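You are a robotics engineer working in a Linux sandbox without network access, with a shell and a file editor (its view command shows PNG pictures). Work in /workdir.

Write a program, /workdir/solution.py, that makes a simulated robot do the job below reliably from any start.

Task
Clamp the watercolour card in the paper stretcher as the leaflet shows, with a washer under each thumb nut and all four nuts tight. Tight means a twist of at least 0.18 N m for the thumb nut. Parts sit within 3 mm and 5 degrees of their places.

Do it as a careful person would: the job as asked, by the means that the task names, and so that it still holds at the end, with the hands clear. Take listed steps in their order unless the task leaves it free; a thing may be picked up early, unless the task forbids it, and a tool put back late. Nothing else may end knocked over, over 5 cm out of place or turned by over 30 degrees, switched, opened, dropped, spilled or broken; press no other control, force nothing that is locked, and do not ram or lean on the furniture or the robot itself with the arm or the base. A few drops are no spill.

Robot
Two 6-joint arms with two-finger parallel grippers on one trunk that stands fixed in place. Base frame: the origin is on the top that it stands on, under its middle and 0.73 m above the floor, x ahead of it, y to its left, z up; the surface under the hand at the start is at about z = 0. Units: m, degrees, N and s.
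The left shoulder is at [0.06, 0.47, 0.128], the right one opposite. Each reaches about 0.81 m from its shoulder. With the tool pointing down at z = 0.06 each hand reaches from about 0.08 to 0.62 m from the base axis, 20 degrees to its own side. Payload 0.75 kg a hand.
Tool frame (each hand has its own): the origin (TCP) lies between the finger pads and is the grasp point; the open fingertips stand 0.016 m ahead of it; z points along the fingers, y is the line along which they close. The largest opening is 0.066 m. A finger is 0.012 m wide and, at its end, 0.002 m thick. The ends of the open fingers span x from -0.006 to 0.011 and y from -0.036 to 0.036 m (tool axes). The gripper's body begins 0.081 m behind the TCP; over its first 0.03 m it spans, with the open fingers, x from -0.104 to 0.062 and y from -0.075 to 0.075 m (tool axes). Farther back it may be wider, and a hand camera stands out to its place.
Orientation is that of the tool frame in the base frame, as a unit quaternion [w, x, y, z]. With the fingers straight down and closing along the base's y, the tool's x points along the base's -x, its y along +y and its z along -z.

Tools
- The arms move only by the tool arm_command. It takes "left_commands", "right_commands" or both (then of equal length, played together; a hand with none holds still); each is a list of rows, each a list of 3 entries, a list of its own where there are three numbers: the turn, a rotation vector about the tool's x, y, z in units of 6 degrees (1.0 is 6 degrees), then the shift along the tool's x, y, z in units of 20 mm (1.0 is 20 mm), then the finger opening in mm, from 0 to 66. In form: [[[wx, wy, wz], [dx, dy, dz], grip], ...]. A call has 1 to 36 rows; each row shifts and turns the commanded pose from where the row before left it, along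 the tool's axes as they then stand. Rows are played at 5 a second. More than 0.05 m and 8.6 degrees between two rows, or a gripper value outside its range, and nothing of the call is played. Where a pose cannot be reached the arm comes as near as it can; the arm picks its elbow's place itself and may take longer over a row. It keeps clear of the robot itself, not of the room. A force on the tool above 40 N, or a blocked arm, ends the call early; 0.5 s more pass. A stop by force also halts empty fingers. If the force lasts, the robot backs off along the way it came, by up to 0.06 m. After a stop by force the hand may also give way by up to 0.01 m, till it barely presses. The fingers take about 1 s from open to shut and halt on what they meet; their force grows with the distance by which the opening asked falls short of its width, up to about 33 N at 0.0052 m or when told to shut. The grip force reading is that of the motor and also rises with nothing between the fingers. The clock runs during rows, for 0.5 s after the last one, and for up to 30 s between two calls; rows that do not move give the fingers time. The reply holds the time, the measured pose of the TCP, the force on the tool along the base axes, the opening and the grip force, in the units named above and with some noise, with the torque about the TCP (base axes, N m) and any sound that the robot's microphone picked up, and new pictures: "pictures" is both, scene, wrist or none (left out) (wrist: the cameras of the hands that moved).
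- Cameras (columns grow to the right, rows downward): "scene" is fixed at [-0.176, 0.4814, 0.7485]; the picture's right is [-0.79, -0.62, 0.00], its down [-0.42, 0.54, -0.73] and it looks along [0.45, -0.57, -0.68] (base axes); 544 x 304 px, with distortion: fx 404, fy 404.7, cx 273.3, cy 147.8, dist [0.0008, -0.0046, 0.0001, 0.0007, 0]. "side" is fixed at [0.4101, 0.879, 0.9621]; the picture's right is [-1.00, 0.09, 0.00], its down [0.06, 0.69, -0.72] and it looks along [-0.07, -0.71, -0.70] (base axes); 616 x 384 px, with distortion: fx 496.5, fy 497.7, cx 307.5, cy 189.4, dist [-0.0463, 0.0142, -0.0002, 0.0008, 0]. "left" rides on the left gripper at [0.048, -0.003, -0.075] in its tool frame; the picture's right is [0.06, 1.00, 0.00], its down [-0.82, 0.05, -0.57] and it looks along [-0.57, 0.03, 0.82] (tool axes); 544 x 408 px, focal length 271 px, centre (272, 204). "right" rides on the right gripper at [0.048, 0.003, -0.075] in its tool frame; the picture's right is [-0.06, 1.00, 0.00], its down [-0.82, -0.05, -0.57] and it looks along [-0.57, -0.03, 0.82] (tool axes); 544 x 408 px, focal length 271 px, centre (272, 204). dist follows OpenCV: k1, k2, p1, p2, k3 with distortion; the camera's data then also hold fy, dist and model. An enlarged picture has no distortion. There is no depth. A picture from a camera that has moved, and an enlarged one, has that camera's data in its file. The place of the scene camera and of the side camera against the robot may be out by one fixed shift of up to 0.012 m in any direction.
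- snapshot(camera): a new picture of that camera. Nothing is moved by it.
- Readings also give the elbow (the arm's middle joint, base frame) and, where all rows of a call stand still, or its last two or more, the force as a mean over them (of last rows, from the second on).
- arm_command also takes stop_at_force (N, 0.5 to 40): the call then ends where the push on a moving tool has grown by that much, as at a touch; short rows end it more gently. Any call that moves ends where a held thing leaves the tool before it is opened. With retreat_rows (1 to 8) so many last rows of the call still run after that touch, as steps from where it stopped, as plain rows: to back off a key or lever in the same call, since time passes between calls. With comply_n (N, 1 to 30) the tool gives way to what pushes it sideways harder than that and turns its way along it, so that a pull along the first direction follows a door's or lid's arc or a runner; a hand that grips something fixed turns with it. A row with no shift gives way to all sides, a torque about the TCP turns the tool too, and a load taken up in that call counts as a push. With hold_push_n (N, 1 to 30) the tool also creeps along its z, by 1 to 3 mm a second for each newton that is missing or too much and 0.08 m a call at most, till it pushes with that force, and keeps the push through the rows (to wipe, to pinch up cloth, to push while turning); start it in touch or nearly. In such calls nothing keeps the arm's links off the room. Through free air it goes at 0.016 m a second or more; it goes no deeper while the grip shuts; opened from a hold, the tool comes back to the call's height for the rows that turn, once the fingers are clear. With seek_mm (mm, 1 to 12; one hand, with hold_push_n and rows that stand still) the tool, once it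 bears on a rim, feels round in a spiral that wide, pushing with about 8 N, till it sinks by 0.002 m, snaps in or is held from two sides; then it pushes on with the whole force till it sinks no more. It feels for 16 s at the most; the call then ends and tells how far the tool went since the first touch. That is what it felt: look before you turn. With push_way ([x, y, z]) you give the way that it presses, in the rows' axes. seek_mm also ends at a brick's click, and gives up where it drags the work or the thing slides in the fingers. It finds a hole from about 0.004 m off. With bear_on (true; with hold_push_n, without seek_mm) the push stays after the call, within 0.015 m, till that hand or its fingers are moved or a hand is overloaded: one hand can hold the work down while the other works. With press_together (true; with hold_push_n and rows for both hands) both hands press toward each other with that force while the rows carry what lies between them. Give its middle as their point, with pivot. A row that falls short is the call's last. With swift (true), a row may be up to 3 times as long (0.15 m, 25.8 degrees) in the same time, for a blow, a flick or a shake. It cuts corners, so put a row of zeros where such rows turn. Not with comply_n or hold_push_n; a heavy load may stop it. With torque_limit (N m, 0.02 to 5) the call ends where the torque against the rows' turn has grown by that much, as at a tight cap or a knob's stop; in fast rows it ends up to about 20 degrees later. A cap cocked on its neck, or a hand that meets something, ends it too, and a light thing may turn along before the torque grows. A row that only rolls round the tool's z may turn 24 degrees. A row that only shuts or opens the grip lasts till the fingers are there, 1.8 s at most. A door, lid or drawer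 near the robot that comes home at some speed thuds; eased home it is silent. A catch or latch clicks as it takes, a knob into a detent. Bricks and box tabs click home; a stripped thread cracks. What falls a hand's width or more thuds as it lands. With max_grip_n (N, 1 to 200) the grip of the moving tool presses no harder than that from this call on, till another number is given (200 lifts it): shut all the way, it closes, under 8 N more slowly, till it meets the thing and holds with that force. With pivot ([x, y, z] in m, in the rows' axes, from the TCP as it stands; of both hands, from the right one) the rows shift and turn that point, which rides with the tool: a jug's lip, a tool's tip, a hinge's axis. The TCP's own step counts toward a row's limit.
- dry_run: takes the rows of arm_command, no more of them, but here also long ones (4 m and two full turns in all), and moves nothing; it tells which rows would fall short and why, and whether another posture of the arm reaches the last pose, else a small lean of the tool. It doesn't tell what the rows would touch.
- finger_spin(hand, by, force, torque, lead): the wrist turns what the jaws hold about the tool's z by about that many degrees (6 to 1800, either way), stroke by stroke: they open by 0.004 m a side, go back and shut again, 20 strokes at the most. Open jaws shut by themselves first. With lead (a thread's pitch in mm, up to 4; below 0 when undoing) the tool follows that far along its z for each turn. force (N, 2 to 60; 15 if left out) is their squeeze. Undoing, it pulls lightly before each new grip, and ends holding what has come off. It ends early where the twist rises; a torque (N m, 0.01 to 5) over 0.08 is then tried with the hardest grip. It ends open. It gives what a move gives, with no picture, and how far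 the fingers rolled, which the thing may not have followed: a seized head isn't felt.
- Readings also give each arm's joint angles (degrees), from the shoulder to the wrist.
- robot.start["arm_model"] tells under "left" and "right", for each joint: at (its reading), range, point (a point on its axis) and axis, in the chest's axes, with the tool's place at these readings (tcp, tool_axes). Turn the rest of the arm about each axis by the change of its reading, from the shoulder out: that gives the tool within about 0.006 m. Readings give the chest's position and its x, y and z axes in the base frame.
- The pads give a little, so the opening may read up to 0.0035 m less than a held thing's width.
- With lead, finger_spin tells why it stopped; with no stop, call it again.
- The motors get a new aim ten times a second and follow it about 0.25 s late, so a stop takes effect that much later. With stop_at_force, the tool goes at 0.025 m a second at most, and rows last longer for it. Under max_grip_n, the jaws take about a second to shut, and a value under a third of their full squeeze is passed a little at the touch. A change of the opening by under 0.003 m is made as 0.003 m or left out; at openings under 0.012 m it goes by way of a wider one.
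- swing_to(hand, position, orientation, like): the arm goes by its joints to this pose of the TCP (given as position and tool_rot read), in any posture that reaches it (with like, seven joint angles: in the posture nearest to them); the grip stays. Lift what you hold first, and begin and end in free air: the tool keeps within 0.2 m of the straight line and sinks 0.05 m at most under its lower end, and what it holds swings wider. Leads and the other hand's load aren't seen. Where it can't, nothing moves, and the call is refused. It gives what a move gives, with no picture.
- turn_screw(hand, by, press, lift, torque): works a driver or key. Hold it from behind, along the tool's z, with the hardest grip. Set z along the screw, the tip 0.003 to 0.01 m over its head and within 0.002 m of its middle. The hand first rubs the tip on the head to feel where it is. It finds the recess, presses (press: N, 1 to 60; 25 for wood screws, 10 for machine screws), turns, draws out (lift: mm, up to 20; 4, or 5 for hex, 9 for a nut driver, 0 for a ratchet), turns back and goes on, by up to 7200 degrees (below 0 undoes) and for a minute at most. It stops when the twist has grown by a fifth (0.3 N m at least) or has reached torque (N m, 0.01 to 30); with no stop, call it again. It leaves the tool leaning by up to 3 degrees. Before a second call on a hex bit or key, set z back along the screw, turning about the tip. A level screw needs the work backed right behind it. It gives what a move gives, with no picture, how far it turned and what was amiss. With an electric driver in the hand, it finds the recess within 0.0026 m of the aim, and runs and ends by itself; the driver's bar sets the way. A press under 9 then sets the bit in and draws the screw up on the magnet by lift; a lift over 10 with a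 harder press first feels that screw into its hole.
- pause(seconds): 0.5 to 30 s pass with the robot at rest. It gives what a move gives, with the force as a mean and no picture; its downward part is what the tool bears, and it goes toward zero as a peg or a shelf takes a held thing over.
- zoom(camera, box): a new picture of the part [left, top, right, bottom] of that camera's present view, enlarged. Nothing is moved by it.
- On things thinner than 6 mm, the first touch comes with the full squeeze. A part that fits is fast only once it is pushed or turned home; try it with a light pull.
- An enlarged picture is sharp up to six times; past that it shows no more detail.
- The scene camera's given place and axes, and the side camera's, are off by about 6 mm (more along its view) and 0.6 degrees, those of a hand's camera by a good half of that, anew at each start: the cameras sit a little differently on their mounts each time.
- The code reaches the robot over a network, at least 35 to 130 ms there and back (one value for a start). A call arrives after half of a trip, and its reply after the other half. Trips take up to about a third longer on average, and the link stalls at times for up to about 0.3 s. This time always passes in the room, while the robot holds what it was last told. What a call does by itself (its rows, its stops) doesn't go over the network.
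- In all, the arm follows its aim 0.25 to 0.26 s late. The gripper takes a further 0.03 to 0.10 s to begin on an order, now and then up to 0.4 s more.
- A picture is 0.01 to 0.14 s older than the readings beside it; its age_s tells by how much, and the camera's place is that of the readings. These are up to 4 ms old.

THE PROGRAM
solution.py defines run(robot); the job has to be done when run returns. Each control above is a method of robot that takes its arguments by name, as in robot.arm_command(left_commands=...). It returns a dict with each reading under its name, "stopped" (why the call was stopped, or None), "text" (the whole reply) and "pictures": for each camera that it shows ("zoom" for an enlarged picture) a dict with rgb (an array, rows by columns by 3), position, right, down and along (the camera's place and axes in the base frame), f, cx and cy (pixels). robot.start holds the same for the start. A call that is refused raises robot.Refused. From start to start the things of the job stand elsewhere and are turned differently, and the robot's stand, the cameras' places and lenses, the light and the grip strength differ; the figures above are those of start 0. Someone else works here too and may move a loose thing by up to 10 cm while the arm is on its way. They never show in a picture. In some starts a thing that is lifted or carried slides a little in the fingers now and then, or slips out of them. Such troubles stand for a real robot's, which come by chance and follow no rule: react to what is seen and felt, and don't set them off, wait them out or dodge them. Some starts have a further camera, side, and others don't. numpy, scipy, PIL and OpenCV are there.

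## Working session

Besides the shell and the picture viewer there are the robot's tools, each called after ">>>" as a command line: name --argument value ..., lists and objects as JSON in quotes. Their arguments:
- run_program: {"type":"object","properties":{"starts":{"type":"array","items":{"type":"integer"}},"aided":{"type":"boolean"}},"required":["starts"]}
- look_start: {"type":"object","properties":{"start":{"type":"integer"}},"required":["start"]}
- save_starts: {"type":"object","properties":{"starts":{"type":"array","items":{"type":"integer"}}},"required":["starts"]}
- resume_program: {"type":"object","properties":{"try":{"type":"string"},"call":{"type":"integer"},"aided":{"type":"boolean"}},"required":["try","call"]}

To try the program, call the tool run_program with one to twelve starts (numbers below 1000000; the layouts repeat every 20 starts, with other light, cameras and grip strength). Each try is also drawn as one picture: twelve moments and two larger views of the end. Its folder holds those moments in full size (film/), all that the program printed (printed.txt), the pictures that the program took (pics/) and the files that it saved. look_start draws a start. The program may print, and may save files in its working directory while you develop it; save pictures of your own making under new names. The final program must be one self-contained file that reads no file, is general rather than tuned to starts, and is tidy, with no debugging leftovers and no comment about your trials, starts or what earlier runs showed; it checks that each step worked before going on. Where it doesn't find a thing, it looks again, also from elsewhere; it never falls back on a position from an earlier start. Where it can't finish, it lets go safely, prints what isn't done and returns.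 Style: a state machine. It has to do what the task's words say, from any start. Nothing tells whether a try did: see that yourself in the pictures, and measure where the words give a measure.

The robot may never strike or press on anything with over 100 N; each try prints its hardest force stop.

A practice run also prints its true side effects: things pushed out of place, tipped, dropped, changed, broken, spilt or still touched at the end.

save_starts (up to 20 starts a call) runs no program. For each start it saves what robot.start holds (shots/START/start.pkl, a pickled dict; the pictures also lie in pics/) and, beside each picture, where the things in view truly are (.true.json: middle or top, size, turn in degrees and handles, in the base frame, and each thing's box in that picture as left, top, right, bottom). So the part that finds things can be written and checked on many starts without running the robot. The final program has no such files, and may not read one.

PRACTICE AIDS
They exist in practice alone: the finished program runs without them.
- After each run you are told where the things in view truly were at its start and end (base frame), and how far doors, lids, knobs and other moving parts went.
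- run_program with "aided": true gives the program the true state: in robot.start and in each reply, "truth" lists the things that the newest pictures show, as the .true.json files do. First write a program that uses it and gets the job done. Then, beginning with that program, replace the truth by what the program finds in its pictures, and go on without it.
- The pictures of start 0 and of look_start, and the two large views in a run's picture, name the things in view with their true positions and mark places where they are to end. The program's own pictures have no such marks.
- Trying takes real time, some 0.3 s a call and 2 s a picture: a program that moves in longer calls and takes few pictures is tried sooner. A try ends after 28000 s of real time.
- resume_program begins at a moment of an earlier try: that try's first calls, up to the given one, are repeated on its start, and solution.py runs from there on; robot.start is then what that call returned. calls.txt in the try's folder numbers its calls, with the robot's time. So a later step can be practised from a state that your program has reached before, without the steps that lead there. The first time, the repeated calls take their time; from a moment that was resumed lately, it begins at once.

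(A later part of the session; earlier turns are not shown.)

```bash
cd /workdir && cat dev/src/58_parts.py dev/src/60_finding.py dev/src/70_cell.py
```

```text
# ---------------------------------------------------------------- the parts

class Grip:
    """A way to hold a part: its pose in the tool's frame, the width between the pads, and how awkward it is."""

    def __init__(self, place, width, cost=0.0):
        self.place, self.width, self.cost = place, width, cost


def pinched(axes, point, at):
    """A part's pose in a tool that has these axes in the part's frame, with a point of the part at a spot."""
    return pose(np.subtract(at, axes.T @ point), axes.T)


def depth_for(reach, pitch):
    """How far behind the tips a point is held so that their lower corner reaches this far below it."""
    return (reach - TIP_WIDTH / 2 * abs(np.sin(np.radians(pitch)))) / np.cos(np.radians(pitch))


def bar_grips(span):
    """Grips on every face; those from which the hand's camera sees the bar's far end are better."""
    grips = []
    for roll, pitch, offset, short in product((0, 180, 90, -90), range(-40, 41, 10), np.linspace(-0.28, 0.28, 7) * span,
                                              (0.0025, 0.006, 0.009)):
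        width, height = (BAR_THICK, BAR_WIDTH) if roll % 180 else (BAR_WIDTH, BAR_THICK)
        at = (TIP_MIDDLE, 0, TIP - depth_for(height / 2 - short, pitch))
        grip = Grip(pinched(about(AHEAD, roll) @ leaning(0, pitch), offset * AHEAD, at), width,
                    0.15 * abs(pitch) + 200 * abs(offset) + 2000 * (short - 0.0025))
        grip.cost += 12 * (angle_between(apply(grip.place, (span + BAR_WIDTH) / 2 * AHEAD) - LENS, UP) > 69)
        grips.append(grip)
    return grips


def washer_grips():
    reach = WASHER_THICK / 2 + 0.0012
    return [Grip(pinched(leaning(0, pitch), (0, 0, 0), (TIP_MIDDLE, 0, TIP - depth_for(reach, pitch))),
                 2 * WASHER_RADIUS, 0.02 * pitch ** 2 + 0.2 * abs(pitch)) for pitch in range(-24, 25, 4)]


def nut_grips():
    head = (NUT_HEIGHT - NUT_HEAD) / 2 * UP
    return [Grip(pinched(leaning(0, pitch), head, (0.001 + 0.002 * abs(np.sin(np.radians(pitch))), 0, TIP - depth)),
                 2 * NUT_RADIUS, 0.1 * abs(pitch) + 1500 * (0.0075 - depth))
            for pitch in range(-180, 180, 5) for depth in (0.0075, 0.0055, 0.0035, 0.0015)]


def tipped(tilts):
    """Axes that lean by each of the tilts, in so many directions."""
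    return [about(UP, 360 * step / count) @ about(AHEAD, tilt) for tilt, count in tilts for step in range(count)]


class Kind:
    """A sort of part: its looks and its bulk, how it may lie and be held, and where it belongs.

    Its mouths are the lower openings of its holes; its twins are the turns that leave it as it is;
    its drop is the height over its seat at which it is let go.
    """

    def __init__(self, name, shape, half, radius, seats, distance, stances, grips=(), mouths=(), drop=0.0):
        self.name, self.shape, self.seats, self.distance = name, shape, seats, distance
        self.stances, self.mouths, self.drop = stances, np.array(mouths, float), drop
        self.grips = sorted(grips, key=lambda grip: grip.cost)
        self.half, self.radius = np.array(half, float), radius
        self.size = self.half + (radius, radius, 0)
        self.twins = np.array([pose(axes=about(UP, angle)) for angle in range(0, 360, 15 if radius else 180)])
        if radius:
            rim = [about(UP, angle)[:, 0] * radius for angle in range(0, 360, 30)]
        else:
            rim = [(x, y, 0) for x in np.linspace(-half[0], half[0], 25) for y in (-half[1], half[1])]
            rim += [(x, y, 0) for x in (-half[0], half[0]) for y in np.arange(-half[1], half[1], 0.01)]
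        self.cloud = np.array([np.add(point, z * UP) for point in rim for z in (-half[2], half[2])])

    def solid(self, place):
        return solid(place, self.half, self.radius)


def bar_kind(name, span, colour, tabs, seats, distance):
    stances = [about(LEFT, pitch) @ about(AHEAD, roll)
               for rolls, pitches in (((0, 180), (0, 11, -11)), ((33, -33, 147, -147, 90, -90), (0,)))
               for pitch in pitches for roll in rolls]
    return Kind(name, bar_shape(span, colour, tabs), ((span + BAR_WIDTH) / 2, BAR_WIDTH / 2, BAR_THICK / 2), 0,
                seats, distance, stances, bar_grips(span),
                [(side * span / 2, 0, (tabs - 1) * BAR_THICK / 4) for side in (-1, 1)])


CARD = Kind("card", slab_shape(CARD_HALF, CARD_THICK / 2, -CARD_THICK / 2, "white", 0.005),
            (*CARD_HALF, CARD_THICK / 2), 0, [pose(-CARD_THICK / 2 * UP)], 0.26, [np.eye(3)])
LONG_BAR = bar_kind("long bar", LONG_SPAN, "green", -1,
                    [pose((side * SHORT_SPAN / 2, 0, BAR_THICK / 2), about(UP, 90)) for side in (1, -1)], 0.2)
SHORT_BAR = bar_kind("short bar", SHORT_SPAN, "red", 1,
                     [pose((0, side * LONG_SPAN / 2, BAR_THICK / 2)) for side in (1, -1)], 0.18)
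WASHER = Kind("washer", washer_shape(), (0, 0, WASHER_THICK / 2), WASHER_RADIUS,
              [pose(stud + (BAR_THICK + WASHER_THICK / 2) * UP) for stud in STUDS], 0.135,
              tipped([(0, 1), (25, 4)]), washer_grips(), [-WASHER_THICK / 2 * UP], 0.003)
NUT = Kind("thumb nut", nut_shape(), (0, 0, NUT_HEIGHT / 2), NUT_RADIUS,
           [pose(stud + (BAR_THICK + WASHER_THICK + NUT_HEIGHT / 2) * UP) for stud in STUDS], 0.14,
           tipped([(0, 1), (180, 1), (35, 8), (90, 12), (145, 6)]), nut_grips(), [-NUT_HEIGHT / 2 * UP],
           THREAD_LENGTH)
KINDS = (CARD, LONG_BAR, SHORT_BAR, WASHER, NUT)


class Part:
    """One part: where it was last seen, and how far along it is."""

    def __init__(self, kind, place):
        self.kind, self.place = kind, place
        self.seat = None
        self.turned = self.tight = self.done = False
        self.setbacks = 0


# ---------------------------------------------------------------- finding things

class Plan:
    """The work top from above at some height, pieced together from views."""

    CELL = 0.003

    def __init__(self, views, height, middle=(0.35, -0.07), reach=(0.35, 0.68)):
        self.views = views
        axes = [np.arange(at - far, at + far, self.CELL) for at, far in zip(middle, reach)]
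        self.points = np.stack([*np.meshgrid(*axes, indexing="ij"), np.full((len(axes[0]), len(axes[1])), height)], -1)
        self.pixels = [view.project(self.points) for view in views]
        self.weights = []
        for view, pixels in zip(views, self.pixels):
            sight = view.camera[:3, 3] - self.points
            self.weights.append(view.shows(pixels) * (sight[..., 2] / np.linalg.norm(sight, axis=2)) ** 3)

    def layers(self, colour):
        return [view.sample(view.likely(colour), pixels) for view, pixels in zip(self.views, self.pixels)]

    def blend(self, layers):
        votes = sum(layer * weight for layer, weight in zip(layers, self.weights))
        return (votes / (sum(self.weights) + 0.02)).astype(np.float32)

    def share(self, colour):
        """From -1 to 1: whether each cell has this colour; 0 where no view shows it."""
        layers = [2 * layer - 1 for layer in self.layers(colour)]
        if colour == "brass":
            layers = [np.maximum(layer, 1.3 * view.sample(view.glare, pixels) - 1)
                      for layer, view, pixels in zip(layers, self.views, self.pixels)]
        return self.blend(layers)

    def stencil(self, half, radius, yaw, border):
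        """Weights for the mean over a turned and rounded rectangle, less that over a border round it."""
        reach = int((np.hypot(*half) + radius + 1.5 * border) / self.CELL) + 1
        cells = self.CELL * np.stack(np.mgrid[-reach:reach + 1, -reach:reach + 1], -1)
        past = np.abs(cells @ about(UP, yaw)[:2, :2]) - half
        away = np.linalg.norm(np.maximum(past, 0), axis=2) + np.minimum(past.max(2), 0) - radius
        inside = ramp(away, self.CELL / 2, -self.CELL / 2)
        around = ramp(away, border + self.CELL / 2, border - self.CELL / 2) - inside
        return (inside / inside.sum() - 0.5 * around / around.sum()).astype(np.float32)

    def rate(self, share, half, radius, border):
        """For each cell, how well the outline fits there at the best yaw (1 at most), and that yaw."""
        yaws = np.arange(-90, 90, 180 if radius else 3)
        ratings = np.array([cv2.filter2D(share, -1, self.stencil(np.array(half), radius, yaw, border),
                                         borderType=cv2.BORDER_CONSTANT) for yaw in yaws])
        return ratings.max(0) / 1.5, yaws[ratings.argmax(0)]

    def dark_spots(self):
        """For each cell, by how much a washer there would be darker than all that lies round it."""
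        layers = []
        for layer in self.layers("dark"):
            layer = cv2.GaussianBlur(layer, (0, 0), 0.5)
            steps = [np.roll(layer, np.round(2 * way[:2]).astype(int), (0, 1))
                     - np.roll(layer, np.round(4.7 * way[:2]).astype(int), (0, 1))
                     for way in (about(UP, angle)[:, 0] for angle in range(0, 360, 45))]
            layers.append(np.clip(np.sort(steps, 0)[1:3].mean(0) / 0.15, -0.3, 1))
        return self.blend(layers)


def find_base(views):
    """A wooden rectangle with the board's colour round it, or None."""
    plan = Plan(views, BASE_TOP)
    ratings, yaws = plan.rate((plan.share("wood") - plan.share("board")) / 2, BASE_HALF, 0, 0.03)
    cell = np.unravel_index(ratings.argmax(), ratings.shape)
    if ratings[cell] < 0.3:
        return None
    place = pose(plan.points[cell], about(UP, yaws[cell]))
    shape, doubt = base_shape(), spread([0.01, 0.01, 4], [0.015, 0.015, 0.0001])
    fits = [Fit([view], shape, place @ pose(axes=about(UP, yaw)), doubt, (12, 8, 5, 3))
            for view in views for yaw in (-5, 0, 5)]
    fit = max(fits, key=lambda fit: (fit.support - 0.4) * fit.count)
    if fit.support < 0.6:
        return place
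    return pose(np.r_[fit.place[:2, 3], place[2, 3]], about(UP, heading(fit.place[:3, 0])))


def telling_views(kind, views, place, count=3):
    """Those few views that show a part best, and from the most different sides."""
    worth, sights = [], []
    for view in views:
        sight = place[:3, 3] - view.camera[:3, 3]
        shown = view.shows(view.project(apply(place, kind.cloud))).mean()
        worth.append(shown ** 2 * (sight @ view.camera[:3, 2] > 0) * np.sqrt(abs(unit(sight)[2])) / (sight @ sight))
        sights.append(sight)
    chosen = []
    while len(chosen) < count and max(worth) > 0.5:
        chosen.append(int(np.argmax(worth)))
        worth = [value * ramp(angle_between(sight, sights[chosen[-1]]), 0, 30) for value, sight in zip(worth, sights)]
    return [views[index] for index in chosen]


def rated_fit(kind, views, guess, covariance, reaches, others=()):
    """A fit with a rating from 0 to 1 for how well it explains the views."""
    fit = Fit(views, kind.shape, guess, covariance, reaches, others)
    fit.rating = fit.support
    if kind is not WASHER and views:
        fit.rating = (fit.support + np.mean([overlap(view, kind.shape, fit.place, others) for view in views])) / 2
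    return fit


def identify(kind, views, rough, others=()):
    """Tries the ways in which a part may lie about a rough place, and returns the best fit."""
    views = telling_views(kind, views, rough)
    doubt = spread({NUT: 15, CARD: (1, 1, 5)}.get(kind, 6), [0.006, 0.006, 0.008])
    reaches = (12, 7, 4) if kind.radius else (18, 10, 5)
    guesses = [rough @ pose(axes=stance) for stance in kind.stances]
    guesses += [rough @ pose(about(UP, yaw) @ (0.006, 0, 0)) for yaw in range(0, 360, 60) if kind.radius]
    fits = []
    for guess in guesses:
        fits.append(rated_fit(kind, views, guess, doubt, reaches, others))
        if len(fits) == 2 and max(fit.rating for fit in fits) > 0.9:
            break
    best = sorted(fits, key=lambda fit: -fit.rating)[:3]
    return max((rated_fit(kind, views, fit.place, doubt, (5, 3, 3), others) for fit in best), key=lambda fit: fit.rating)


def search(kind, views, allowed, others=(), **window):
    """Fits of the things that look like this kind of part, the likeliest first."""
    plan = Plan(views, 0.04 if kind is CARD else 0.02, **window)
    if kind is WASHER:
        ratings, yaws = plan.dark_spots(), np.zeros(plan.points.shape[:2])
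    else:
        ratings, yaws = plan.rate(plan.share(kind.shape.colour), kind.half[:2], 0.85 * kind.radius,
                                  0.02 if kind is CARD else 0.009)
    ratings = ratings * allowed(plan.points)
    for _ in range(2 * len(kind.seats) + 1):
        cell = np.unravel_index(ratings.argmax(), ratings.shape)
        if ratings[cell] < (0.12 if kind is NUT else 0.3):
            return
        rough = pose(plan.points[cell], about(UP, yaws[cell]))
        yield identify(kind, views, rough, others)
        ratings[(np.abs(apply(inverse(rough), plan.points)[..., :2]) < kind.size[:2] + 0.008).all(2)] = 0


# ---------------------------------------------------------------- both arms at the work top

class Cell:
    """The two arms and what is known about the things before them."""

    def __init__(self, robot):
        self.robot = robot
        self.left, self.right = self.arms = Arm(robot, "left"), Arm(robot, "right")
        self.base = None
        self.base_shape, self.hand_shape = base_shape(), hand_shape()
        self.room = self.fixed = [solid(np.eye(4), (2, 2, 0.1))]
        self.parts = []
        self.chance, self.restless = np.random.default_rng(0), 0

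    def place_base(self, base):
        """Takes note of where the base stands, and with it the parts that are seated on it."""
        for part in self.parts:
            if part.seat is not None:
                part.place = base @ inverse(self.base) @ part.place
        self.base, self.fixed = base, self.room + base_solids(base)

    def add(self, part):
        """Lists a part; a card or washer found well above the board rests on a stand."""
        self.parts.append(part)
        height = part.place[2, 3] - self.base[2, 3] + BASE_TOP
        if part.kind in (CARD, WASHER) and not self.on_base(part) and height > BOARD_TOP + 0.006:
            half = (CARD_HALF[0] + 0.006, CARD_HALF[1] - 0.039) if part.kind is CARD else (0.004, 0.004)
            self.room.append(solid(part.place @ pose(-(0.02 + part.kind.half[2]) * UP), (*half, 0.019)))
            self.place_base(self.base)

    def on_base(self, part):
        return (np.abs(apply(inverse(self.base), part.place[:3, 3])[:2]) < BASE_HALF).all()

    def free_seats(self, kind):
        taken = [part.seat for part in self.parts if part.kind is kind]
        return [seat for seat in range(len(kind.seats)) if seat not in taken]

    def seat_place(self, part, seat):
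        """A seat's pose, turned as the part nearly is."""
        return max(self.base @ part.kind.seats[seat] @ part.kind.twins, key=lambda place: place[:3, 0] @ part.place[:3, 0])

    def seat_under(self, part):
        """The free seat on which a part lies, or None. The card need only lie flat between the studs."""
        kind = part.kind
        sideways, height = {CARD: (0.03, 0.005), NUT: (0.004, THREAD_LENGTH + SEATED)}.get(kind, (0.004, SEATED))
        for seat in self.free_seats(kind):
            off = np.abs(apply(part.place, kind.cloud) - apply(self.seat_place(part, seat), kind.cloud))
            if off[:, :2].max() < sideways and off[:, 2].max() < height:
                return seat
        return None

    def whim(self):
        """A chance cost, so that a step that has failed is tried another way."""
        return self.chance.uniform(0, self.restless)

    def holder(self, part):
        return next((arm for arm in self.arms if arm.part is part), None)

    def lying(self, without=None):
        return [part for part in self.parts if part is not without and not self.holder(part)]

    def solids(self, without=None):
        return self.fixed + [part.kind.solid(part.place) for part in self.lying(without)]

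    def screens(self, without=None, viewer=None):
        """The shapes that may hide a part from a camera."""
        return ([(self.base_shape, self.base)] + [(part.kind.shape, part.place) for part in self.lying(without)]
                + self.busy_hands(viewer))

    def busy_hands(self, viewer=None):
        return [(self.hand_shape, arm.tool) for arm in self.arms if arm.part and arm is not viewer]

    def other(self, arm):
        return self.left if arm is self.right else self.right

    def obstacles(self, arm):
        """All that an arm has to keep clear of; the other arm counts while it holds a part."""
        other = self.other(arm)
        return self.solids() + (other.solids() + [other.part.kind.solid(other.tool @ other.grip)] if other.part else [])

    def room_for(self, arm, tool, solids=None):
        """How far a hand in this pose, and what it holds, stay from everything else."""
        points, pads = hand_cloud(round(max(arm.opening, arm.gap), 3))
        if arm.part:
            load = apply(arm.grip, arm.part.kind.cloud)
            points, pads = np.r_[points, load], np.r_[pads, np.zeros(len(load))]
        return clearance(solids or self.obstacles(arm), apply(tool, points), pads)

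    def route(self, arm, goal):
        """A path of joints to the goal that climbs over whatever lies between."""
        solids = self.obstacles(arm)
        ends = [arm.tool, arm.calibration.tool(goal)]
        rooms = np.array([self.room_for(arm, end, solids) - 0.002 for end in ends])

        def clear(joints, wanted):
            tool = arm.calibration.tool(joints)
            away = np.array([np.linalg.norm(difference(tool, end) * (0.1, 0.1, 0.1, 1, 1, 1)) for end in ends])
            return self.room_for(arm, tool, solids) >= min(wanted, *(rooms + 10 * (wanted - 0.008) * away))

        lifts = [np.radians(degrees) * np.array(way) for degrees in (0, 3, 6, 10, 15, 22, 30)
                 for way in ((0, -1, 0, 0, 1, 0), (0, 0.2, -1.4, 0, 1.2, 0))][1:]
        detours = np.radians(self.chance.normal((0, -4, -8, 0, 12, 0), (8, 8, 12, 8, 12, 20), (200, 2, 6)))
        for wanted, lift in [*product((0.03, 0.015, 0.008), lifts), *product([0.008], detours)]:
            stops = np.clip(np.array([arm.joints, goal]) + lift, *arm.chain.limits.T) if lift.any() else []
            stops = [arm.joints, *stops, goal]
            path = [joints for pair in zip(stops, stops[1:]) for joints in arm.steps(*pair)]
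            if all(clear((before + after) / 2, wanted) and clear(after, wanted)
                   for before, after in zip([arm.joints] + path, path)):
                return path
        raise Trouble(f"there is no free way for the {arm.name} arm")

    def travel(self, arm, goal, **options):
        """Takes an arm to the given joints, once the other one is out of its way."""
        if not self.other(arm).part:
            self.park(self.other(arm))
        self.go(arm, goal, **options)

    def go(self, arm, goal, **options):
        if not arm.anchored:
            arm.anchor()
        arm.bias = np.zeros(6)
        if arm.follow(self.route(arm, goal), **options):
            raise Trouble(f"the {arm.name} arm was stopped on its way")

    def park(self, arm):
        goal = arm.chain.solve(pose(np.r_[arm.chain.shoulder[:2] + (0.24, -0.04 * arm.chain.side), 0.24], leaning(0)))
        if np.abs(goal - arm.joints).max() > 0.1:
            self.go(arm, goal, rest=0)

    def viewpoints(self, arm, point, distance, pitches=(-35, -15, 5, 25, 45)):
        """Joints, tool poses and lines of sight with which the hand's camera looks at a point."""
        for yaw, pitch in product(range(-180, 180, 20), pitches):
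            tool = arm.aimed(leaning(yaw, pitch), point, -0.4, distance)
            joints = arm.solve(tool, 3)
            if joints is not None:
                yield joints, tool, point - apply(tool, arm.calibration.eye()[:3, 3])

    def viewpoint(self, arm, points, distance, unlike=(), screens=()):
        """The joints for a clear view of some points, from another side than the given sights; or None."""
        middle, options = points.mean(0), []
        for joints, tool, sight in self.viewpoints(arm, middle, distance):
            cost = (100 * (1 - arm.sees(tool, points).mean()) + 0.4 * abs(angle_between(sight, -UP) - 25)
                    + sum(max(0, 50 - angle_between(sight, other)) for other in unlike)
                    + 0.1 * arm.effort(joints) + 2 * self.whim())
            options.append((cost, joints, tool, middle - sight))
        best = (np.inf, None)
        for cost, joints, tool, eye in sorted(options, key=lambda option: option[0]):
            if cost < best[0] and self.room_for(arm, tool) > 0.015:
                hidden = [shape.hides(apply(inverse(at), eye), apply(inverse(at), points)) for shape, at in screens]
                best = min(best, (cost + 100 * np.any(hidden, 0).mean(), joints), key=lambda option: option[0])
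        return best[1]

    def sight_base(self, arm, shot):
        """The base in a hand's picture as a sighting, or None."""
        view, calibration = arm.view(shot), arm.calibration
        doubt = calibration.doubt(shot[1], self.base) + spread(0.3, 0.001)

        def rating(fit):
            return fit.support * overlap(view, self.base_shape, fit.place) ** 2 * (fit.count > 60)

        fit = Fit([view], self.base_shape, self.base, 4 * doubt, (5, 3, 3))
        for step in np.random.default_rng(0).multivariate_normal(np.zeros(6), doubt + spread(1, 0.003), 10):
            if rating(fit) > 0.8:
                break
            guess = slide_onto(view, self.base_shape, moved(self.base, step), 54)
            other = Fit([view], self.base_shape, guess, 4 * doubt + spread(2, 0.006), (24, 16, 10, 5, 3, 3))
            fit = max(fit, other, key=rating)
        return calibration.sighting(shot[1], self.base, view.camera, fit) if rating(fit) > 0.7 else None

    def sight_fingers(self, arm, shot):
        view = View(shot[0], arm.gains, arm.calibration.eye())
        fit = Fit([view], fingers_shape(shot[2]), np.eye(4), spread(1, 0.004), (16, 8, 4, 3))
        return arm.calibration.sighting(None, np.eye(4), view.camera, fit) if fit.support > 0.6 else None

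    def calibration_postures(self, arm, count):
        """Postures that look at the base and differ as much as they can, a plain one first."""
        postures = []
        for yaw, pitch, roll, distance in product(range(0, 360, 20), (-25, -5, 15), (-20, 0, 20), (0.24, 0.31)):
            tool = arm.aimed(leaning(yaw, pitch, roll), self.base[:3, 3], -0.3, distance)
            joints = arm.solve(tool, 5)
            if joints is not None and self.room_for(arm, tool) > 0.045:
                postures.append(joints)
        chosen = [self.viewpoint(arm, apply(self.base, self.base_shape.points), 0.36)]
        while len(chosen) < count:
            apart = np.linalg.norm((np.array(postures)[:, None] - chosen) * (3, 2, 2, 1.5, 1.5, 0.7), axis=2)
            chosen.append(postures[np.argmax(apart.min(1) + [0.02 * self.whim() for _ in postures])])
        return chosen[:1] + sorted(chosen[1:], key=lambda joints: joints[5])

    def calibrate(self, arm):
        """Looks at the base from many postures, which have to agree. Returns the shots."""
        shots, sightings = [], []
        arm.calibration = Calibration(arm.chain, arm.calibration.lens)
        for joints in self.calibration_postures(arm, 10):
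            self.travel(arm, joints, look=True, rest=2)
            shots.append(arm.shot())
            sightings += filter(None, [self.sight_base(arm, shots[-1])])
            arm.calibration.learn(sightings)
        for _ in range(2):
            bases = list(filter(None, (self.sight_base(arm, shot) for shot in shots)))
            fingers = list(filter(None, (self.sight_fingers(arm, shot) for shot in shots[::3])))
            arm.sightings = bases + fingers
            arm.calibration.learn(arm.sightings)
        if sum(arm.calibration.miss(sighting) < 3 for sighting in bases) < 7 or not fingers:
            raise Trouble(f"the {arm.name} hand's camera cannot make out the stretcher's base")
        return shots
```

```bash
cd /workdir && cat dev/src/72_eyes.py dev/src/75_plan.py
```

```text
# ---------------------------------------------------------------- keeping track of the parts

class Lookout:
    """Finds the parts with the hands' cameras and keeps the cell's list of them true."""

    def __init__(self, cell):
        self.cell = cell
        self.lookalikes = []

    def allowed(self, kind, without=None):
        """A test for the places where a part of this kind may yet turn up."""
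        cell = self.cell
        taken = [(inverse(levelled(part.place)), part.kind.size[:2] + 0.009 * (kind is WASHER))
                 for part in cell.lying(without) if part.kind is not CARD or kind is CARD]
        taken += [(inverse(levelled(place)), other.size[:2]) for other, place in self.lookalikes if other is kind]

        def test(points):
            x, y, _ = np.moveaxis(apply(inverse(cell.base), points), -1, 0)
            free = (x > -0.29) & (x < BOARD_HALF[0] + 0.03) & (y > -0.58) & (y < np.where(x < -0.17, 0.5, 0.42))
            for arm in cell.arms:
                free &= np.linalg.norm(points[..., :2] - arm.chain.shoulder[:2], axis=-1) > 0.1
            for back, size in taken:
                free &= (np.abs(apply(back, points)[..., :2]) > size).any(-1)
            return free
        return test

    def missing(self, kind):
        return len(kind.seats) - sum(part.kind is kind for part in self.cell.parts)

    def gather(self, views):
        """Adds to the list what the views show of the parts that are missing from it."""
        for kind in (CARD, LONG_BAR, SHORT_BAR, NUT, WASHER):
            fits = search(kind, views, self.allowed(kind), self.cell.screens()) if self.missing(kind) else ()
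            for fit in sorted(fits, key=lambda fit: -fit.rating):
                say('   candidate', kind.name, '%.2f %.2f' % (fit.rating, fit.weakest), fit.place[:3, 3] * 1000)
                if (self.missing(kind) and fit.rating > 0.6 and (fit.weakest > 0.25 or fit.rating > 0.7)
                        and self.allowed(kind)(fit.place[:3, 3])):
                    self.cell.add(Part(kind, tidied(kind, fit.place)))

    def survey(self, views=()):
        """Looks over the whole work top, and once more from elsewhere if a part is still missing."""
        cell, views = self.cell, list(views)
        spots = apply(cell.base, [(x, y, -0.02) for x in np.arange(-0.28, 0.19, 0.02) for y in np.arange(-0.57, 0.5, 0.02)])
        spots = spots[self.allowed(CARD)(spots) | (np.abs(apply(inverse(cell.base), spots)[:, 1]) < 0.4)]

        def cover(shown, eye):
            sight = eye - spots
            return shown * (sight[:, 2] / np.linalg.norm(sight, axis=1)) ** 3

        covered = sum(cover(view.shows(view.project(spots)), view.camera[:3, 3]) for view in views)
        for wanted in (0.6, 1.8):
            for arm in sorted(cell.arms, key=lambda arm: abs(arm.tool[1, 3])):
                mine = spots[:, 1] * arm.chain.side > -0.02
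                options = [(joints, cover(arm.sees(tool, spots), point - sight))
                           for point in spots[mine][::53] for joints, tool, sight in cell.viewpoints(arm, point, 0.35, (0, 20))
                           if cell.room_for(arm, tool, cell.fixed) > 0.06]
                for _ in range(6):
                    gains = [np.minimum(gain, np.maximum(wanted - covered, 0))[mine].sum() for _, gain in options]
                    best = np.argmax([gain * (1 - arm.effort(joints) / 400) for gain, (joints, _) in zip(gains, options)])
                    if gains[best] < 4:
                        break
                    joints, gain = options.pop(best)
                    arm.opening = WIDE_OPEN
                    cell.travel(arm, joints, look=True)
                    views.append(arm.view())
                    covered = covered + gain
            self.gather(views)
            if not any(self.missing(kind) for kind in KINDS):
                return

    def views_of(self, arm, points, distance, screens=(), unlike=()):
        """Views of some points from two sides, as far as the arm can get them."""
        views, sights = [], list(unlike)
        for _ in range(2):
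            options = (self.cell.viewpoint(arm, points, distance * factor, sights, screens) for factor in (1, 1.3, 1.7))
            joints = next((joints for joints in options if joints is not None), None)
            if joints is not None:
                arm.opening = WIDE_OPEN
                self.cell.travel(arm, joints, look=True)
                views.append(arm.view())
                sights.append(points.mean(0) - views[-1].camera[:3, 3])
        return views

    def close_views(self, arm, part, place, unlike=()):
        return self.views_of(arm, apply(place, part.kind.cloud), part.kind.distance, self.cell.screens(part), unlike)

    def confirm(self, arm, part):
        """Makes sure from the hand's newest picture that a part is still there, and corrects its place."""
        fit = rated_fit(part.kind, [arm.view()], part.place, spread(0.7, [0.002, 0.002, 0.001]), (8, 5, 3),
                        self.cell.screens(part, arm))
        say('   check', part.kind.name, '%.2f %.2f' % (fit.rating, fit.weakest), mm(difference(fit.place, part.place)), true(arm, part=part, place=fit.place))
        if fit.rating < 0.5 or fit.weakest < (0.08 if part.kind is CARD else 0.2):
            raise Trouble(f"the {part.kind.name} has been moved")
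        part.place = shifted(part.place, fit.place[:3, 3] - part.place[:3, 3])

    def check_grip(self, arm, keep=True):
        """Sees how the held part sits in the fingers. A passing strain is not kept as its grip.

        This camera looks along a bar, so it is left to the other one to tell how far that has slid.
        """
        kind, tool = arm.part.kind, arm.tool
        play = spread((3, 10, 3) if kind.radius else (2, 3, 1), (0.003, 0.0005, 0.003), arm.grip[:3, 3], TIP * UP)
        if not kind.radius:
            along = np.r_[0, 0, 0, arm.grip[:3, 0]] / 0.00003
            play = np.linalg.inv(np.linalg.inv(play) + np.outer(along, along))
        axes = np.kron(np.eye(2), tool[:3, :3])
        fit = rated_fit(kind, [arm.view()], tool @ arm.grip, axes @ play @ axes.T, (14, 8, 4, 3))
        say('   grip', kind.name, '%.2f %.2f %.2f' % (fit.rating, fit.support, fit.weakest), mm(difference(inverse(tool) @ fit.place, arm.grip)), 'gap %.1f' % (1000 * arm.gap))
        if fit.rating < 0.45 or abs(arm.gap - arm.width) > 0.004:
            raise Trouble(f"the {kind.name} is not where it should be in the fingers")
        arm.part.place = fit.place
        if keep:
            arm.grip = inverse(tool) @ fit.place

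    def measure(self, arm):
        """The other hand looks where the held part and the base are. Returns whether it saw the part."""
        cell, part, helper = self.cell, arm.part, self.cell.other(arm)
        arm.relax(look=True)
        views = self.close_views(helper, part, arm.tool @ arm.grip)
        arm.play([], look=True)
        part.place = arm.tool @ arm.grip
        doubt = spread(4, 0.006, part.place[:3, 3], apply(arm.tool, TIP * UP))
        fit = rated_fit(part.kind, views, part.place, doubt, (24, 14, 8, 5, 3), cell.screens(part))
        say('   measured %.2f %.2f' % (fit.rating, fit.weakest), len(views), mm(difference(fit.place, part.place)), true(arm, place=fit.place))
        if fit.rating > 0.55:
            part.place, arm.grip = fit.place, inverse(arm.tool) @ fit.place
            self.track_base(views)
        cell.park(helper)
        return fit.rating > 0.55

    def fit_base(self, views, guess, doubt, reaches, viewer=None):
        """A fit of the base together with the bars that are home on it."""
        cell = self.cell
        bars = [part for part in cell.parts if part.done and part.kind in (LONG_BAR, SHORT_BAR)]
        others = [(part.kind.shape, part.place) for part in cell.parts if part not in bars] + cell.busy_hands(viewer)
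        return Fit(views, cell.base_shape, guess, doubt, reaches, others, [(bar.kind.shape, bar.kind.seats[bar.seat]) for bar in bars])

    def track_base(self, views, viewer=None):
        """Follows the base, which has some play between its cleats."""
        doubt = spread((0.01, 0.01, 0.5), (0.0015, 0.0015, 0.0001))
        fit = self.fit_base(views, self.cell.base, doubt, (10, 6, 4, 3), viewer)
        say('   base %.2f %.2f' % (fit.support, fit.weakest), fit.count, mm(difference(fit.place, self.cell.base)))
        if fit.support > 0.5:
            self.cell.place_base(fit.place)

    def refind_base(self, arm):
        """Looks at the whole base from two sides, in case it has been pushed out of its cleats."""
        cell, doubt = self.cell, spread((0.01, 0.01, 3), (0.01, 0.01, 0.0001))
        views = self.views_of(arm, apply(cell.base, cell.base_shape.points[::4]), 0.36)
        steps = [np.zeros(6), *cell.chance.multivariate_normal(np.zeros(6), doubt, 8)]
        fit = max((self.fit_base(views, moved(cell.base, step), doubt, (18, 10, 5, 3)) for step in steps),
                  key=lambda fit: fit.support + fit.weakest)
        say('   refound base %.2f %.2f' % (fit.support, fit.weakest), fit.count, mm(difference(fit.place, cell.base)))
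        if fit.support > 0.55 and fit.weakest > 0.3:
            cell.place_base(fit.place)

    def follow_nut(self, arm, nut):
        """Finds a nut on its stud in the hand's newest picture; the base may have given way."""
        view = arm.view()
        fit = max((rated_fit(NUT, [view], guess, spread(0.5, 0.003), (14, 8, 4, 3))
                   for guess in (nut.place, slide_onto(view, NUT.shape, nut.place, 30))), key=lambda fit: fit.rating)
        say('      nut %.2f' % fit.rating, 1000 * apply(inverse(arm.tool), fit.place[:3, 3]), true(arm, part=nut, place=fit.place))
        if fit.rating < 0.6:
            raise Trouble("a thumb nut is not between the fingers")
        nut.place = shifted(nut.place, fit.place[:3, 3] - nut.place[:3, 3])

    def seat_miss(self, arm, part):
        """How far the corners of a part on a seat are from their places, in the base's axes; None if it is not there."""
        cell, kind, views = self.cell, part.kind, []
        for _ in range(2):
            sights = [part.place[:3, 3] - view.camera[:3, 3] for view in views]
            views = self.close_views(arm, part, cell.base @ kind.seats[part.seat], sights)
            self.track_base(views)
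            goal = cell.seat_place(part, part.seat)
            guess = part.place if kind is CARD else shifted(goal, (kind is NUT and not part.tight) * THREAD_LENGTH * UP)
            doubt = spread((1, 1, 3), (0.005, 0.005, 0.001)) if kind is CARD else spread((3, 3, 0.5), (0.001, 0.001, 0.004))
            fit = rated_fit(kind, views, guess, doubt, (12, 7, 4, 3), cell.screens(part))
            say('   seated? %.2f %.2f' % (fit.rating, fit.weakest), len(views), mm(difference(fit.place, goal)), true(arm, part=part, place=fit.place))
            if fit.rating > 0.55:
                part.place = fit.place
                return (apply(fit.place, kind.cloud) - apply(goal, kind.cloud)) @ cell.base[:3, :3]
        return None

    def inspect(self, arm, part):
        """Takes a close look at a part from two sides; follows it if it has been moved."""
        cell, kind = self.cell, part.kind
        for _ in range(3):
            views = self.close_views(arm, part, part.place)
            if not views:
                break
            fit = identify(kind, views, levelled(part.place), cell.screens(part))
            alone = [rated_fit(kind, [view], fit.place, spread(0.5, 0.0007), (3,), cell.screens(part)).rating for view in views]
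            say('   inspect',kind.name,fit.place[:3,3]*1000,'tilt %.0f'%angle_between(fit.place[:3,2],UP),'%.2f'%fit.rating,np.array(alone))
            if fit.rating > 0.68 and alone[-1] > 0.55:
                part.place = tidied(kind, fit.place)
                sunk = -clearance(cell.fixed[:2], apply(part.place, kind.cloud))
                part.place = shifted(part.place, np.clip(sunk, 0, 0.0015) * UP)
                return
            window = {"middle": part.place[:2, 3], "reach": [0.13 + kind.size.max()] * 2}
            fit = next((fit for fit in search(kind, views[-1:], self.allowed(kind, part), cell.screens(part), **window)
                        if fit.rating > 0.6), None)
            if fit is None:
                break
            part.place = fit.place
        cell.parts.remove(part)
        if kind is WASHER:
            self.lookalikes = self.lookalikes[-5:] + [(kind, part.place)]
        raise Trouble(f"a {kind.name} is not where it was seen")


# ---------------------------------------------------------------- choosing arms and grips

def way_out(tool):
    """The steepest way up that runs along the pads; straight back if they lie nearly level, or high in the air."""
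    roll, height = tool[..., 2:3, 1], tool[..., 2:3, 3]
    upward = (UP - roll * tool[..., :3, 1]) / np.sqrt(1.0001 - roll ** 2)
    return np.where((np.abs(roll) < 0.65) & (height < 0.14), upward, -tool[..., :3, 2])


def tidied(kind, place):
    """A measured pose without the slight lean that is only noise; round parts get a level y axis."""
    axis = place[:3, 2] * (np.sign(place[2, 2]) if kind is WASHER else 1)
    level = {WASHER: 14, NUT: 7}.get(kind, 2.5)
    for upright in (UP, -UP):
        axis = upright if angle_between(axis, upright) < level else axis
    if not kind.radius:
        return pose(place[:3, 3], swing(place[:3, 2], axis) @ place[:3, :3])
    return pose(place[:3, 3], about(UP, heading(axis)) @ about(LEFT, angle_between(axis, UP)))


def cheapest(options, default=None):
    return min(options, key=lambda option: option[0], default=default)


class Move:
    """One arm takes a part in one grip and brings it to a goal: a seat, a place to rest, or the other hand."""

    def __init__(self, cost, arm, grip, twin, goal, seat=None, aloft=False):
        self.cost, self.arm, self.grip, self.twin = cost, arm, grip, twin
        self.goal, self.seat, self.aloft = goal, seat, aloft


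class Planner:
    """Finds the least awkward way to get a part to a free seat, or to a place on the way there."""

    RELAY = 20

    def __init__(self, cell):
        self.cell = cell

    def hold(self, arm, kind, place, grip, solids, limit=np.inf, rise=HOVER, lowest=-0.6):
        """The cost and the twin of the best pose in which an arm has a part at a place; inf if none beats the limit."""
        tools = place @ kind.twins @ inverse(grip.place)
        best = (np.inf, None)
        if tools[:, 2, 2].min() > lowest:
            return best
        above = tools.copy()
        above[:, :3, 3] += rise * way_out(tools)
        costs = np.array([1, 0.5]) @ arm.strain(np.r_[tools, above]).reshape(2, -1)
        costs += np.where(tools[:, 2, 2] > lowest, np.inf, 6 * np.arccos(-0.9999 * tools[:, 2, 2]) + 20 * abs(tools[:, 2, 1]))
        points, pads = hand_cloud(round(grip.width + FINGER_ROOM, 3))
        for index in np.argsort(costs):
            if costs[index] >= min(limit, best[0] - 2):
                break
            hand, way = apply(tools[index], points), way_out(tools[index])
            if clearance(solids, hand + 0.002 * (kind is WASHER) * way, pads) > 0.0002:
                tight = ramp(clearance(solids, hand + 0.007 * way, pads), 0.005, 0)
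                best = cheapest([best, (costs[index] + 12 * tight, kind.twins[index])])
        return best

    def seat_goals(self, kind):
        """Where a part is let go at each free seat."""
        return [(0, shifted(self.cell.base @ kind.seats[seat], kind.drop * UP), seat) for seat in self.cell.free_seats(kind)]

    def carry(self, part, goals, grips, limit=np.inf):
        """The best move to one of the goals, which are given as (cost, place, seat); or None."""
        kind, solids, best = part.kind, self.cell.solids(part), None
        giver = self.cell.holder(part)
        around = {"solids": solids + giver.solids(), "lowest": 0.5} if giver else {"solids": solids}
        for grip, arm in product(grips, self.cell.arms):
            if arm is not giver and goals and grip.cost + goals[0][0] < limit:
                taking, twin = self.hold(arm, kind, part.place, grip, limit=limit - grip.cost - goals[0][0], **around)
                for cost, goal, seat in goals:
                    cost += grip.cost + taking + self.cell.whim()
                    if cost < limit:
                        cost += self.hold(arm, kind, goal, grip, solids, limit - cost)[0]
                    if cost < limit:
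                        best, limit = Move(cost, arm, grip, twin, goal, seat), cost
        return best

    def seating_grips(self, part, arm, grips):
        """Those of the grips in which an arm can seat a part, as (cost, arm, grip), the best first."""
        solids, goals = self.cell.solids(part), self.seat_goals(part.kind)
        options = [(grip.cost + min(self.hold(arm, part.kind, goal, grip, solids)[0] for _, goal, _ in goals), arm, grip)
                   for grip in grips]
        return sorted((option for option in options if option[0] < np.inf), key=lambda option: option[0])

    def rests(self, part, stances, onward):
        """The best free and flat places to lay a part in some stance, for one of (cost, arm, grip) to follow."""
        cell, kind, solids, spots, goals = self.cell, part.kind, self.cell.solids(part), [], []
        for x, y, (level, cost) in product(np.arange(-0.225, 0.12, 0.03), np.arange(-0.3, 0.36, 0.02),
                                           ((BOARD_TOP, 0), (0, 3), (BASE_TOP, 15))):
            spot = apply(cell.base, (x, y, level - BASE_TOP))
            if clearance(solids, spot[None] + 0.03 * UP) > 0.024 and clearance(cell.fixed, spot[None] - 0.002 * UP) < 0:
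                spots.append((cost + 20 * np.linalg.norm(spot - part.place[:3, 3]), spot))
        for (cost, spot), stance in product(sorted(spots, key=lambda option: option[0]), stances):
            axes, cost = cell.base[:3, :3] @ stance, cost + self.RELAY
            place = pose(spot - (kind.cloud @ axes.T)[:, 2].min() * UP, axes)
            worst = further = goals[15][0] - cost if len(goals) > 15 else np.inf
            for extra, arm, grip in onward:
                if extra < further:
                    further = min(further, extra + self.hold(arm, kind, place, grip, solids, further - extra)[0])
            outline = (kind.cloud * (1 + 0.005 / kind.size)) @ axes.T * (1, 1, 0) + spot
            if (further < worst and clearance(solids, outline + 0.013 * UP) > 0.012
                    and all(clearance(cell.fixed, point[None]) < 0 for point in outline[::6] - 0.002 * UP)):
                goals.append((cost + further, shifted(place, 0.0015 * UP), None))
                goals.sort(key=lambda goal: goal[0])
        return goals[:24]

    def meeting(self, part):
        """A move that holds a bar out in the air, so that the other hand can take it by another face."""
        cell, kind, pairs = self.cell, part.kind, []
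        points, pads = hand_cloud(round(BAR_WIDTH + FINGER_ROOM, 3))
        for giver in cell.arms:
            takes = [(grip.cost, grip, *self.hold(giver, kind, part.place, grip, cell.solids(part))) for grip in kind.grips]
            takes = sorted((take for take in takes if take[2] < np.inf), key=lambda take: take[0] + take[2])
            puts = self.seating_grips(part, cell.other(giver), kind.grips)
            for (own, first, taking, twin), (putting, _, second), other in product(takes[:40], puts[:40], kind.twins):
                tools = inverse(first.place), other @ inverse(second.place)
                if clearance(hand_solids(tools[0]), apply(tools[1], points), pads) > 0.012:
                    pairs.append((own + taking + putting, giver, first, twin, tools))
        best = None
        for cost, giver, grip, twin, tools in sorted(pairs, key=lambda pair: pair[0])[:20]:
            for y, yaw, roll in product((-0.05, 0, 0.05), range(0, 360, 45), range(0, 360, 45)):
                place = pose((cell.base[0, 3] - 0.03, y, 0.18), about(UP, yaw) @ about(AHEAD, roll))
                hands = [(arm, place @ tool) for arm, tool in zip((giver, cell.other(giver)), tools)]
                if all(tool[2, 2] < 0.1 and tool[1, 2] * arm.chain.side < 0.1 for arm, tool in hands):
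                    total = cost + sum(arm.strain(tool) for arm, tool in hands)
                    if total < (best.cost if best else np.inf):
                        best = Move(total, giver, grip, twin, place, aloft=True)
        return best

    def relay(self, part, stances, onward, limit=np.inf):
        """A move to a place of rest. A nut may be let go a little askew, and then tips into its stance."""
        goals = self.rests(part, stances, onward)
        move = self.carry(part, goals, part.kind.grips, limit)
        if move or part.kind is not NUT or limit < np.inf:
            return move
        askew = [(cost, shifted(place @ pose(axes=axes), 0.002 * UP), None)
                 for cost, place, _ in goals[:8] for axes in tipped([(18, 8)])]
        return self.carry(part, askew, part.kind.grips)

    def clearings(self, part):
        """Places close by, on the same level, where a part would have more room round it."""
        solids, goals = self.cell.solids(part), []
        outline = apply(part.place, part.kind.cloud)
        outline[:, 2] = outline[:, 2].min()
        least = min(0.003, clearance(solids, outline + 0.004 * UP) - 0.0005)
        for distance, yaw in product((0.015, 0.03, 0.045), range(0, 360, 30)):
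            shift = distance * about(UP, yaw)[:, 0]
            if (all(clearance(solids, outline + share * shift + 0.004 * UP) > least for share in (0.25, 0.5, 0.75, 1))
                    and clearance(self.cell.fixed, outline.mean(0)[None] + shift - 0.003 * UP) < 0):
                room = clearance(solids, outline + shift + 0.024 * UP)
                goals.append((2000 * (0.024 - room) + 200 * distance, shifted(levelled(part.place), shift), None))
        return sorted(goals, key=lambda goal: goal[0])

    def dragging(self, part, goals):
        """A move that drags a part to one of the goals; its grip has the open fingertips just above the part."""
        top = (part.kind.cloud @ part.place[:3, :3].T)[:, 2].max() + 0.004
        part.place = levelled(part.place)
        grips = [Grip(pinched(leaning(yaw), top * UP, (TIP_MIDDLE, 0, TIP)), min(part.kind.half[0], 0.038))
                 for yaw in (range(0, 180, 30) if part.kind is CARD else [90])]
        return self.carry(part, goals, grips)

    def plan(self, part):
        """The next move of a bar, washer or nut. A nut can only be seated when held nearly along its axis."""
        kind = part.kind
        seating = [grip for grip in kind.grips if grip.place[2, 2] < (-0.97 if kind is NUT else -0.5)]
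        move = self.carry(part, self.seat_goals(kind), seating)
        if self.cell.holder(part) or (move and move.cost < self.RELAY + 20):
            return move
        onward = [option for arm in self.cell.arms for option in self.seating_grips(part, arm, seating[:40])[:3]]
        if part.place[2, 2] > -0.5:
            stances = [np.eye(3)] if kind.radius else [np.eye(3), about(UP, 90)]
            move = self.relay(part, stances, onward, move.cost - 5 if move else np.inf) or move
        if move or kind is WASHER:
            return move
        if kind is not NUT:
            return self.meeting(part)
        onward = [(0, arm, grip) for arm, grip in product(self.cell.arms, kind.grips)
                  if abs(angle_between(grip.place[:3, 2], -UP) - 45) < 1 and grip.cost < 8]
        return self.relay(part, [about(UP, yaw) @ about(LEFT, 90) for yaw in range(0, 360, 45)], onward)
```

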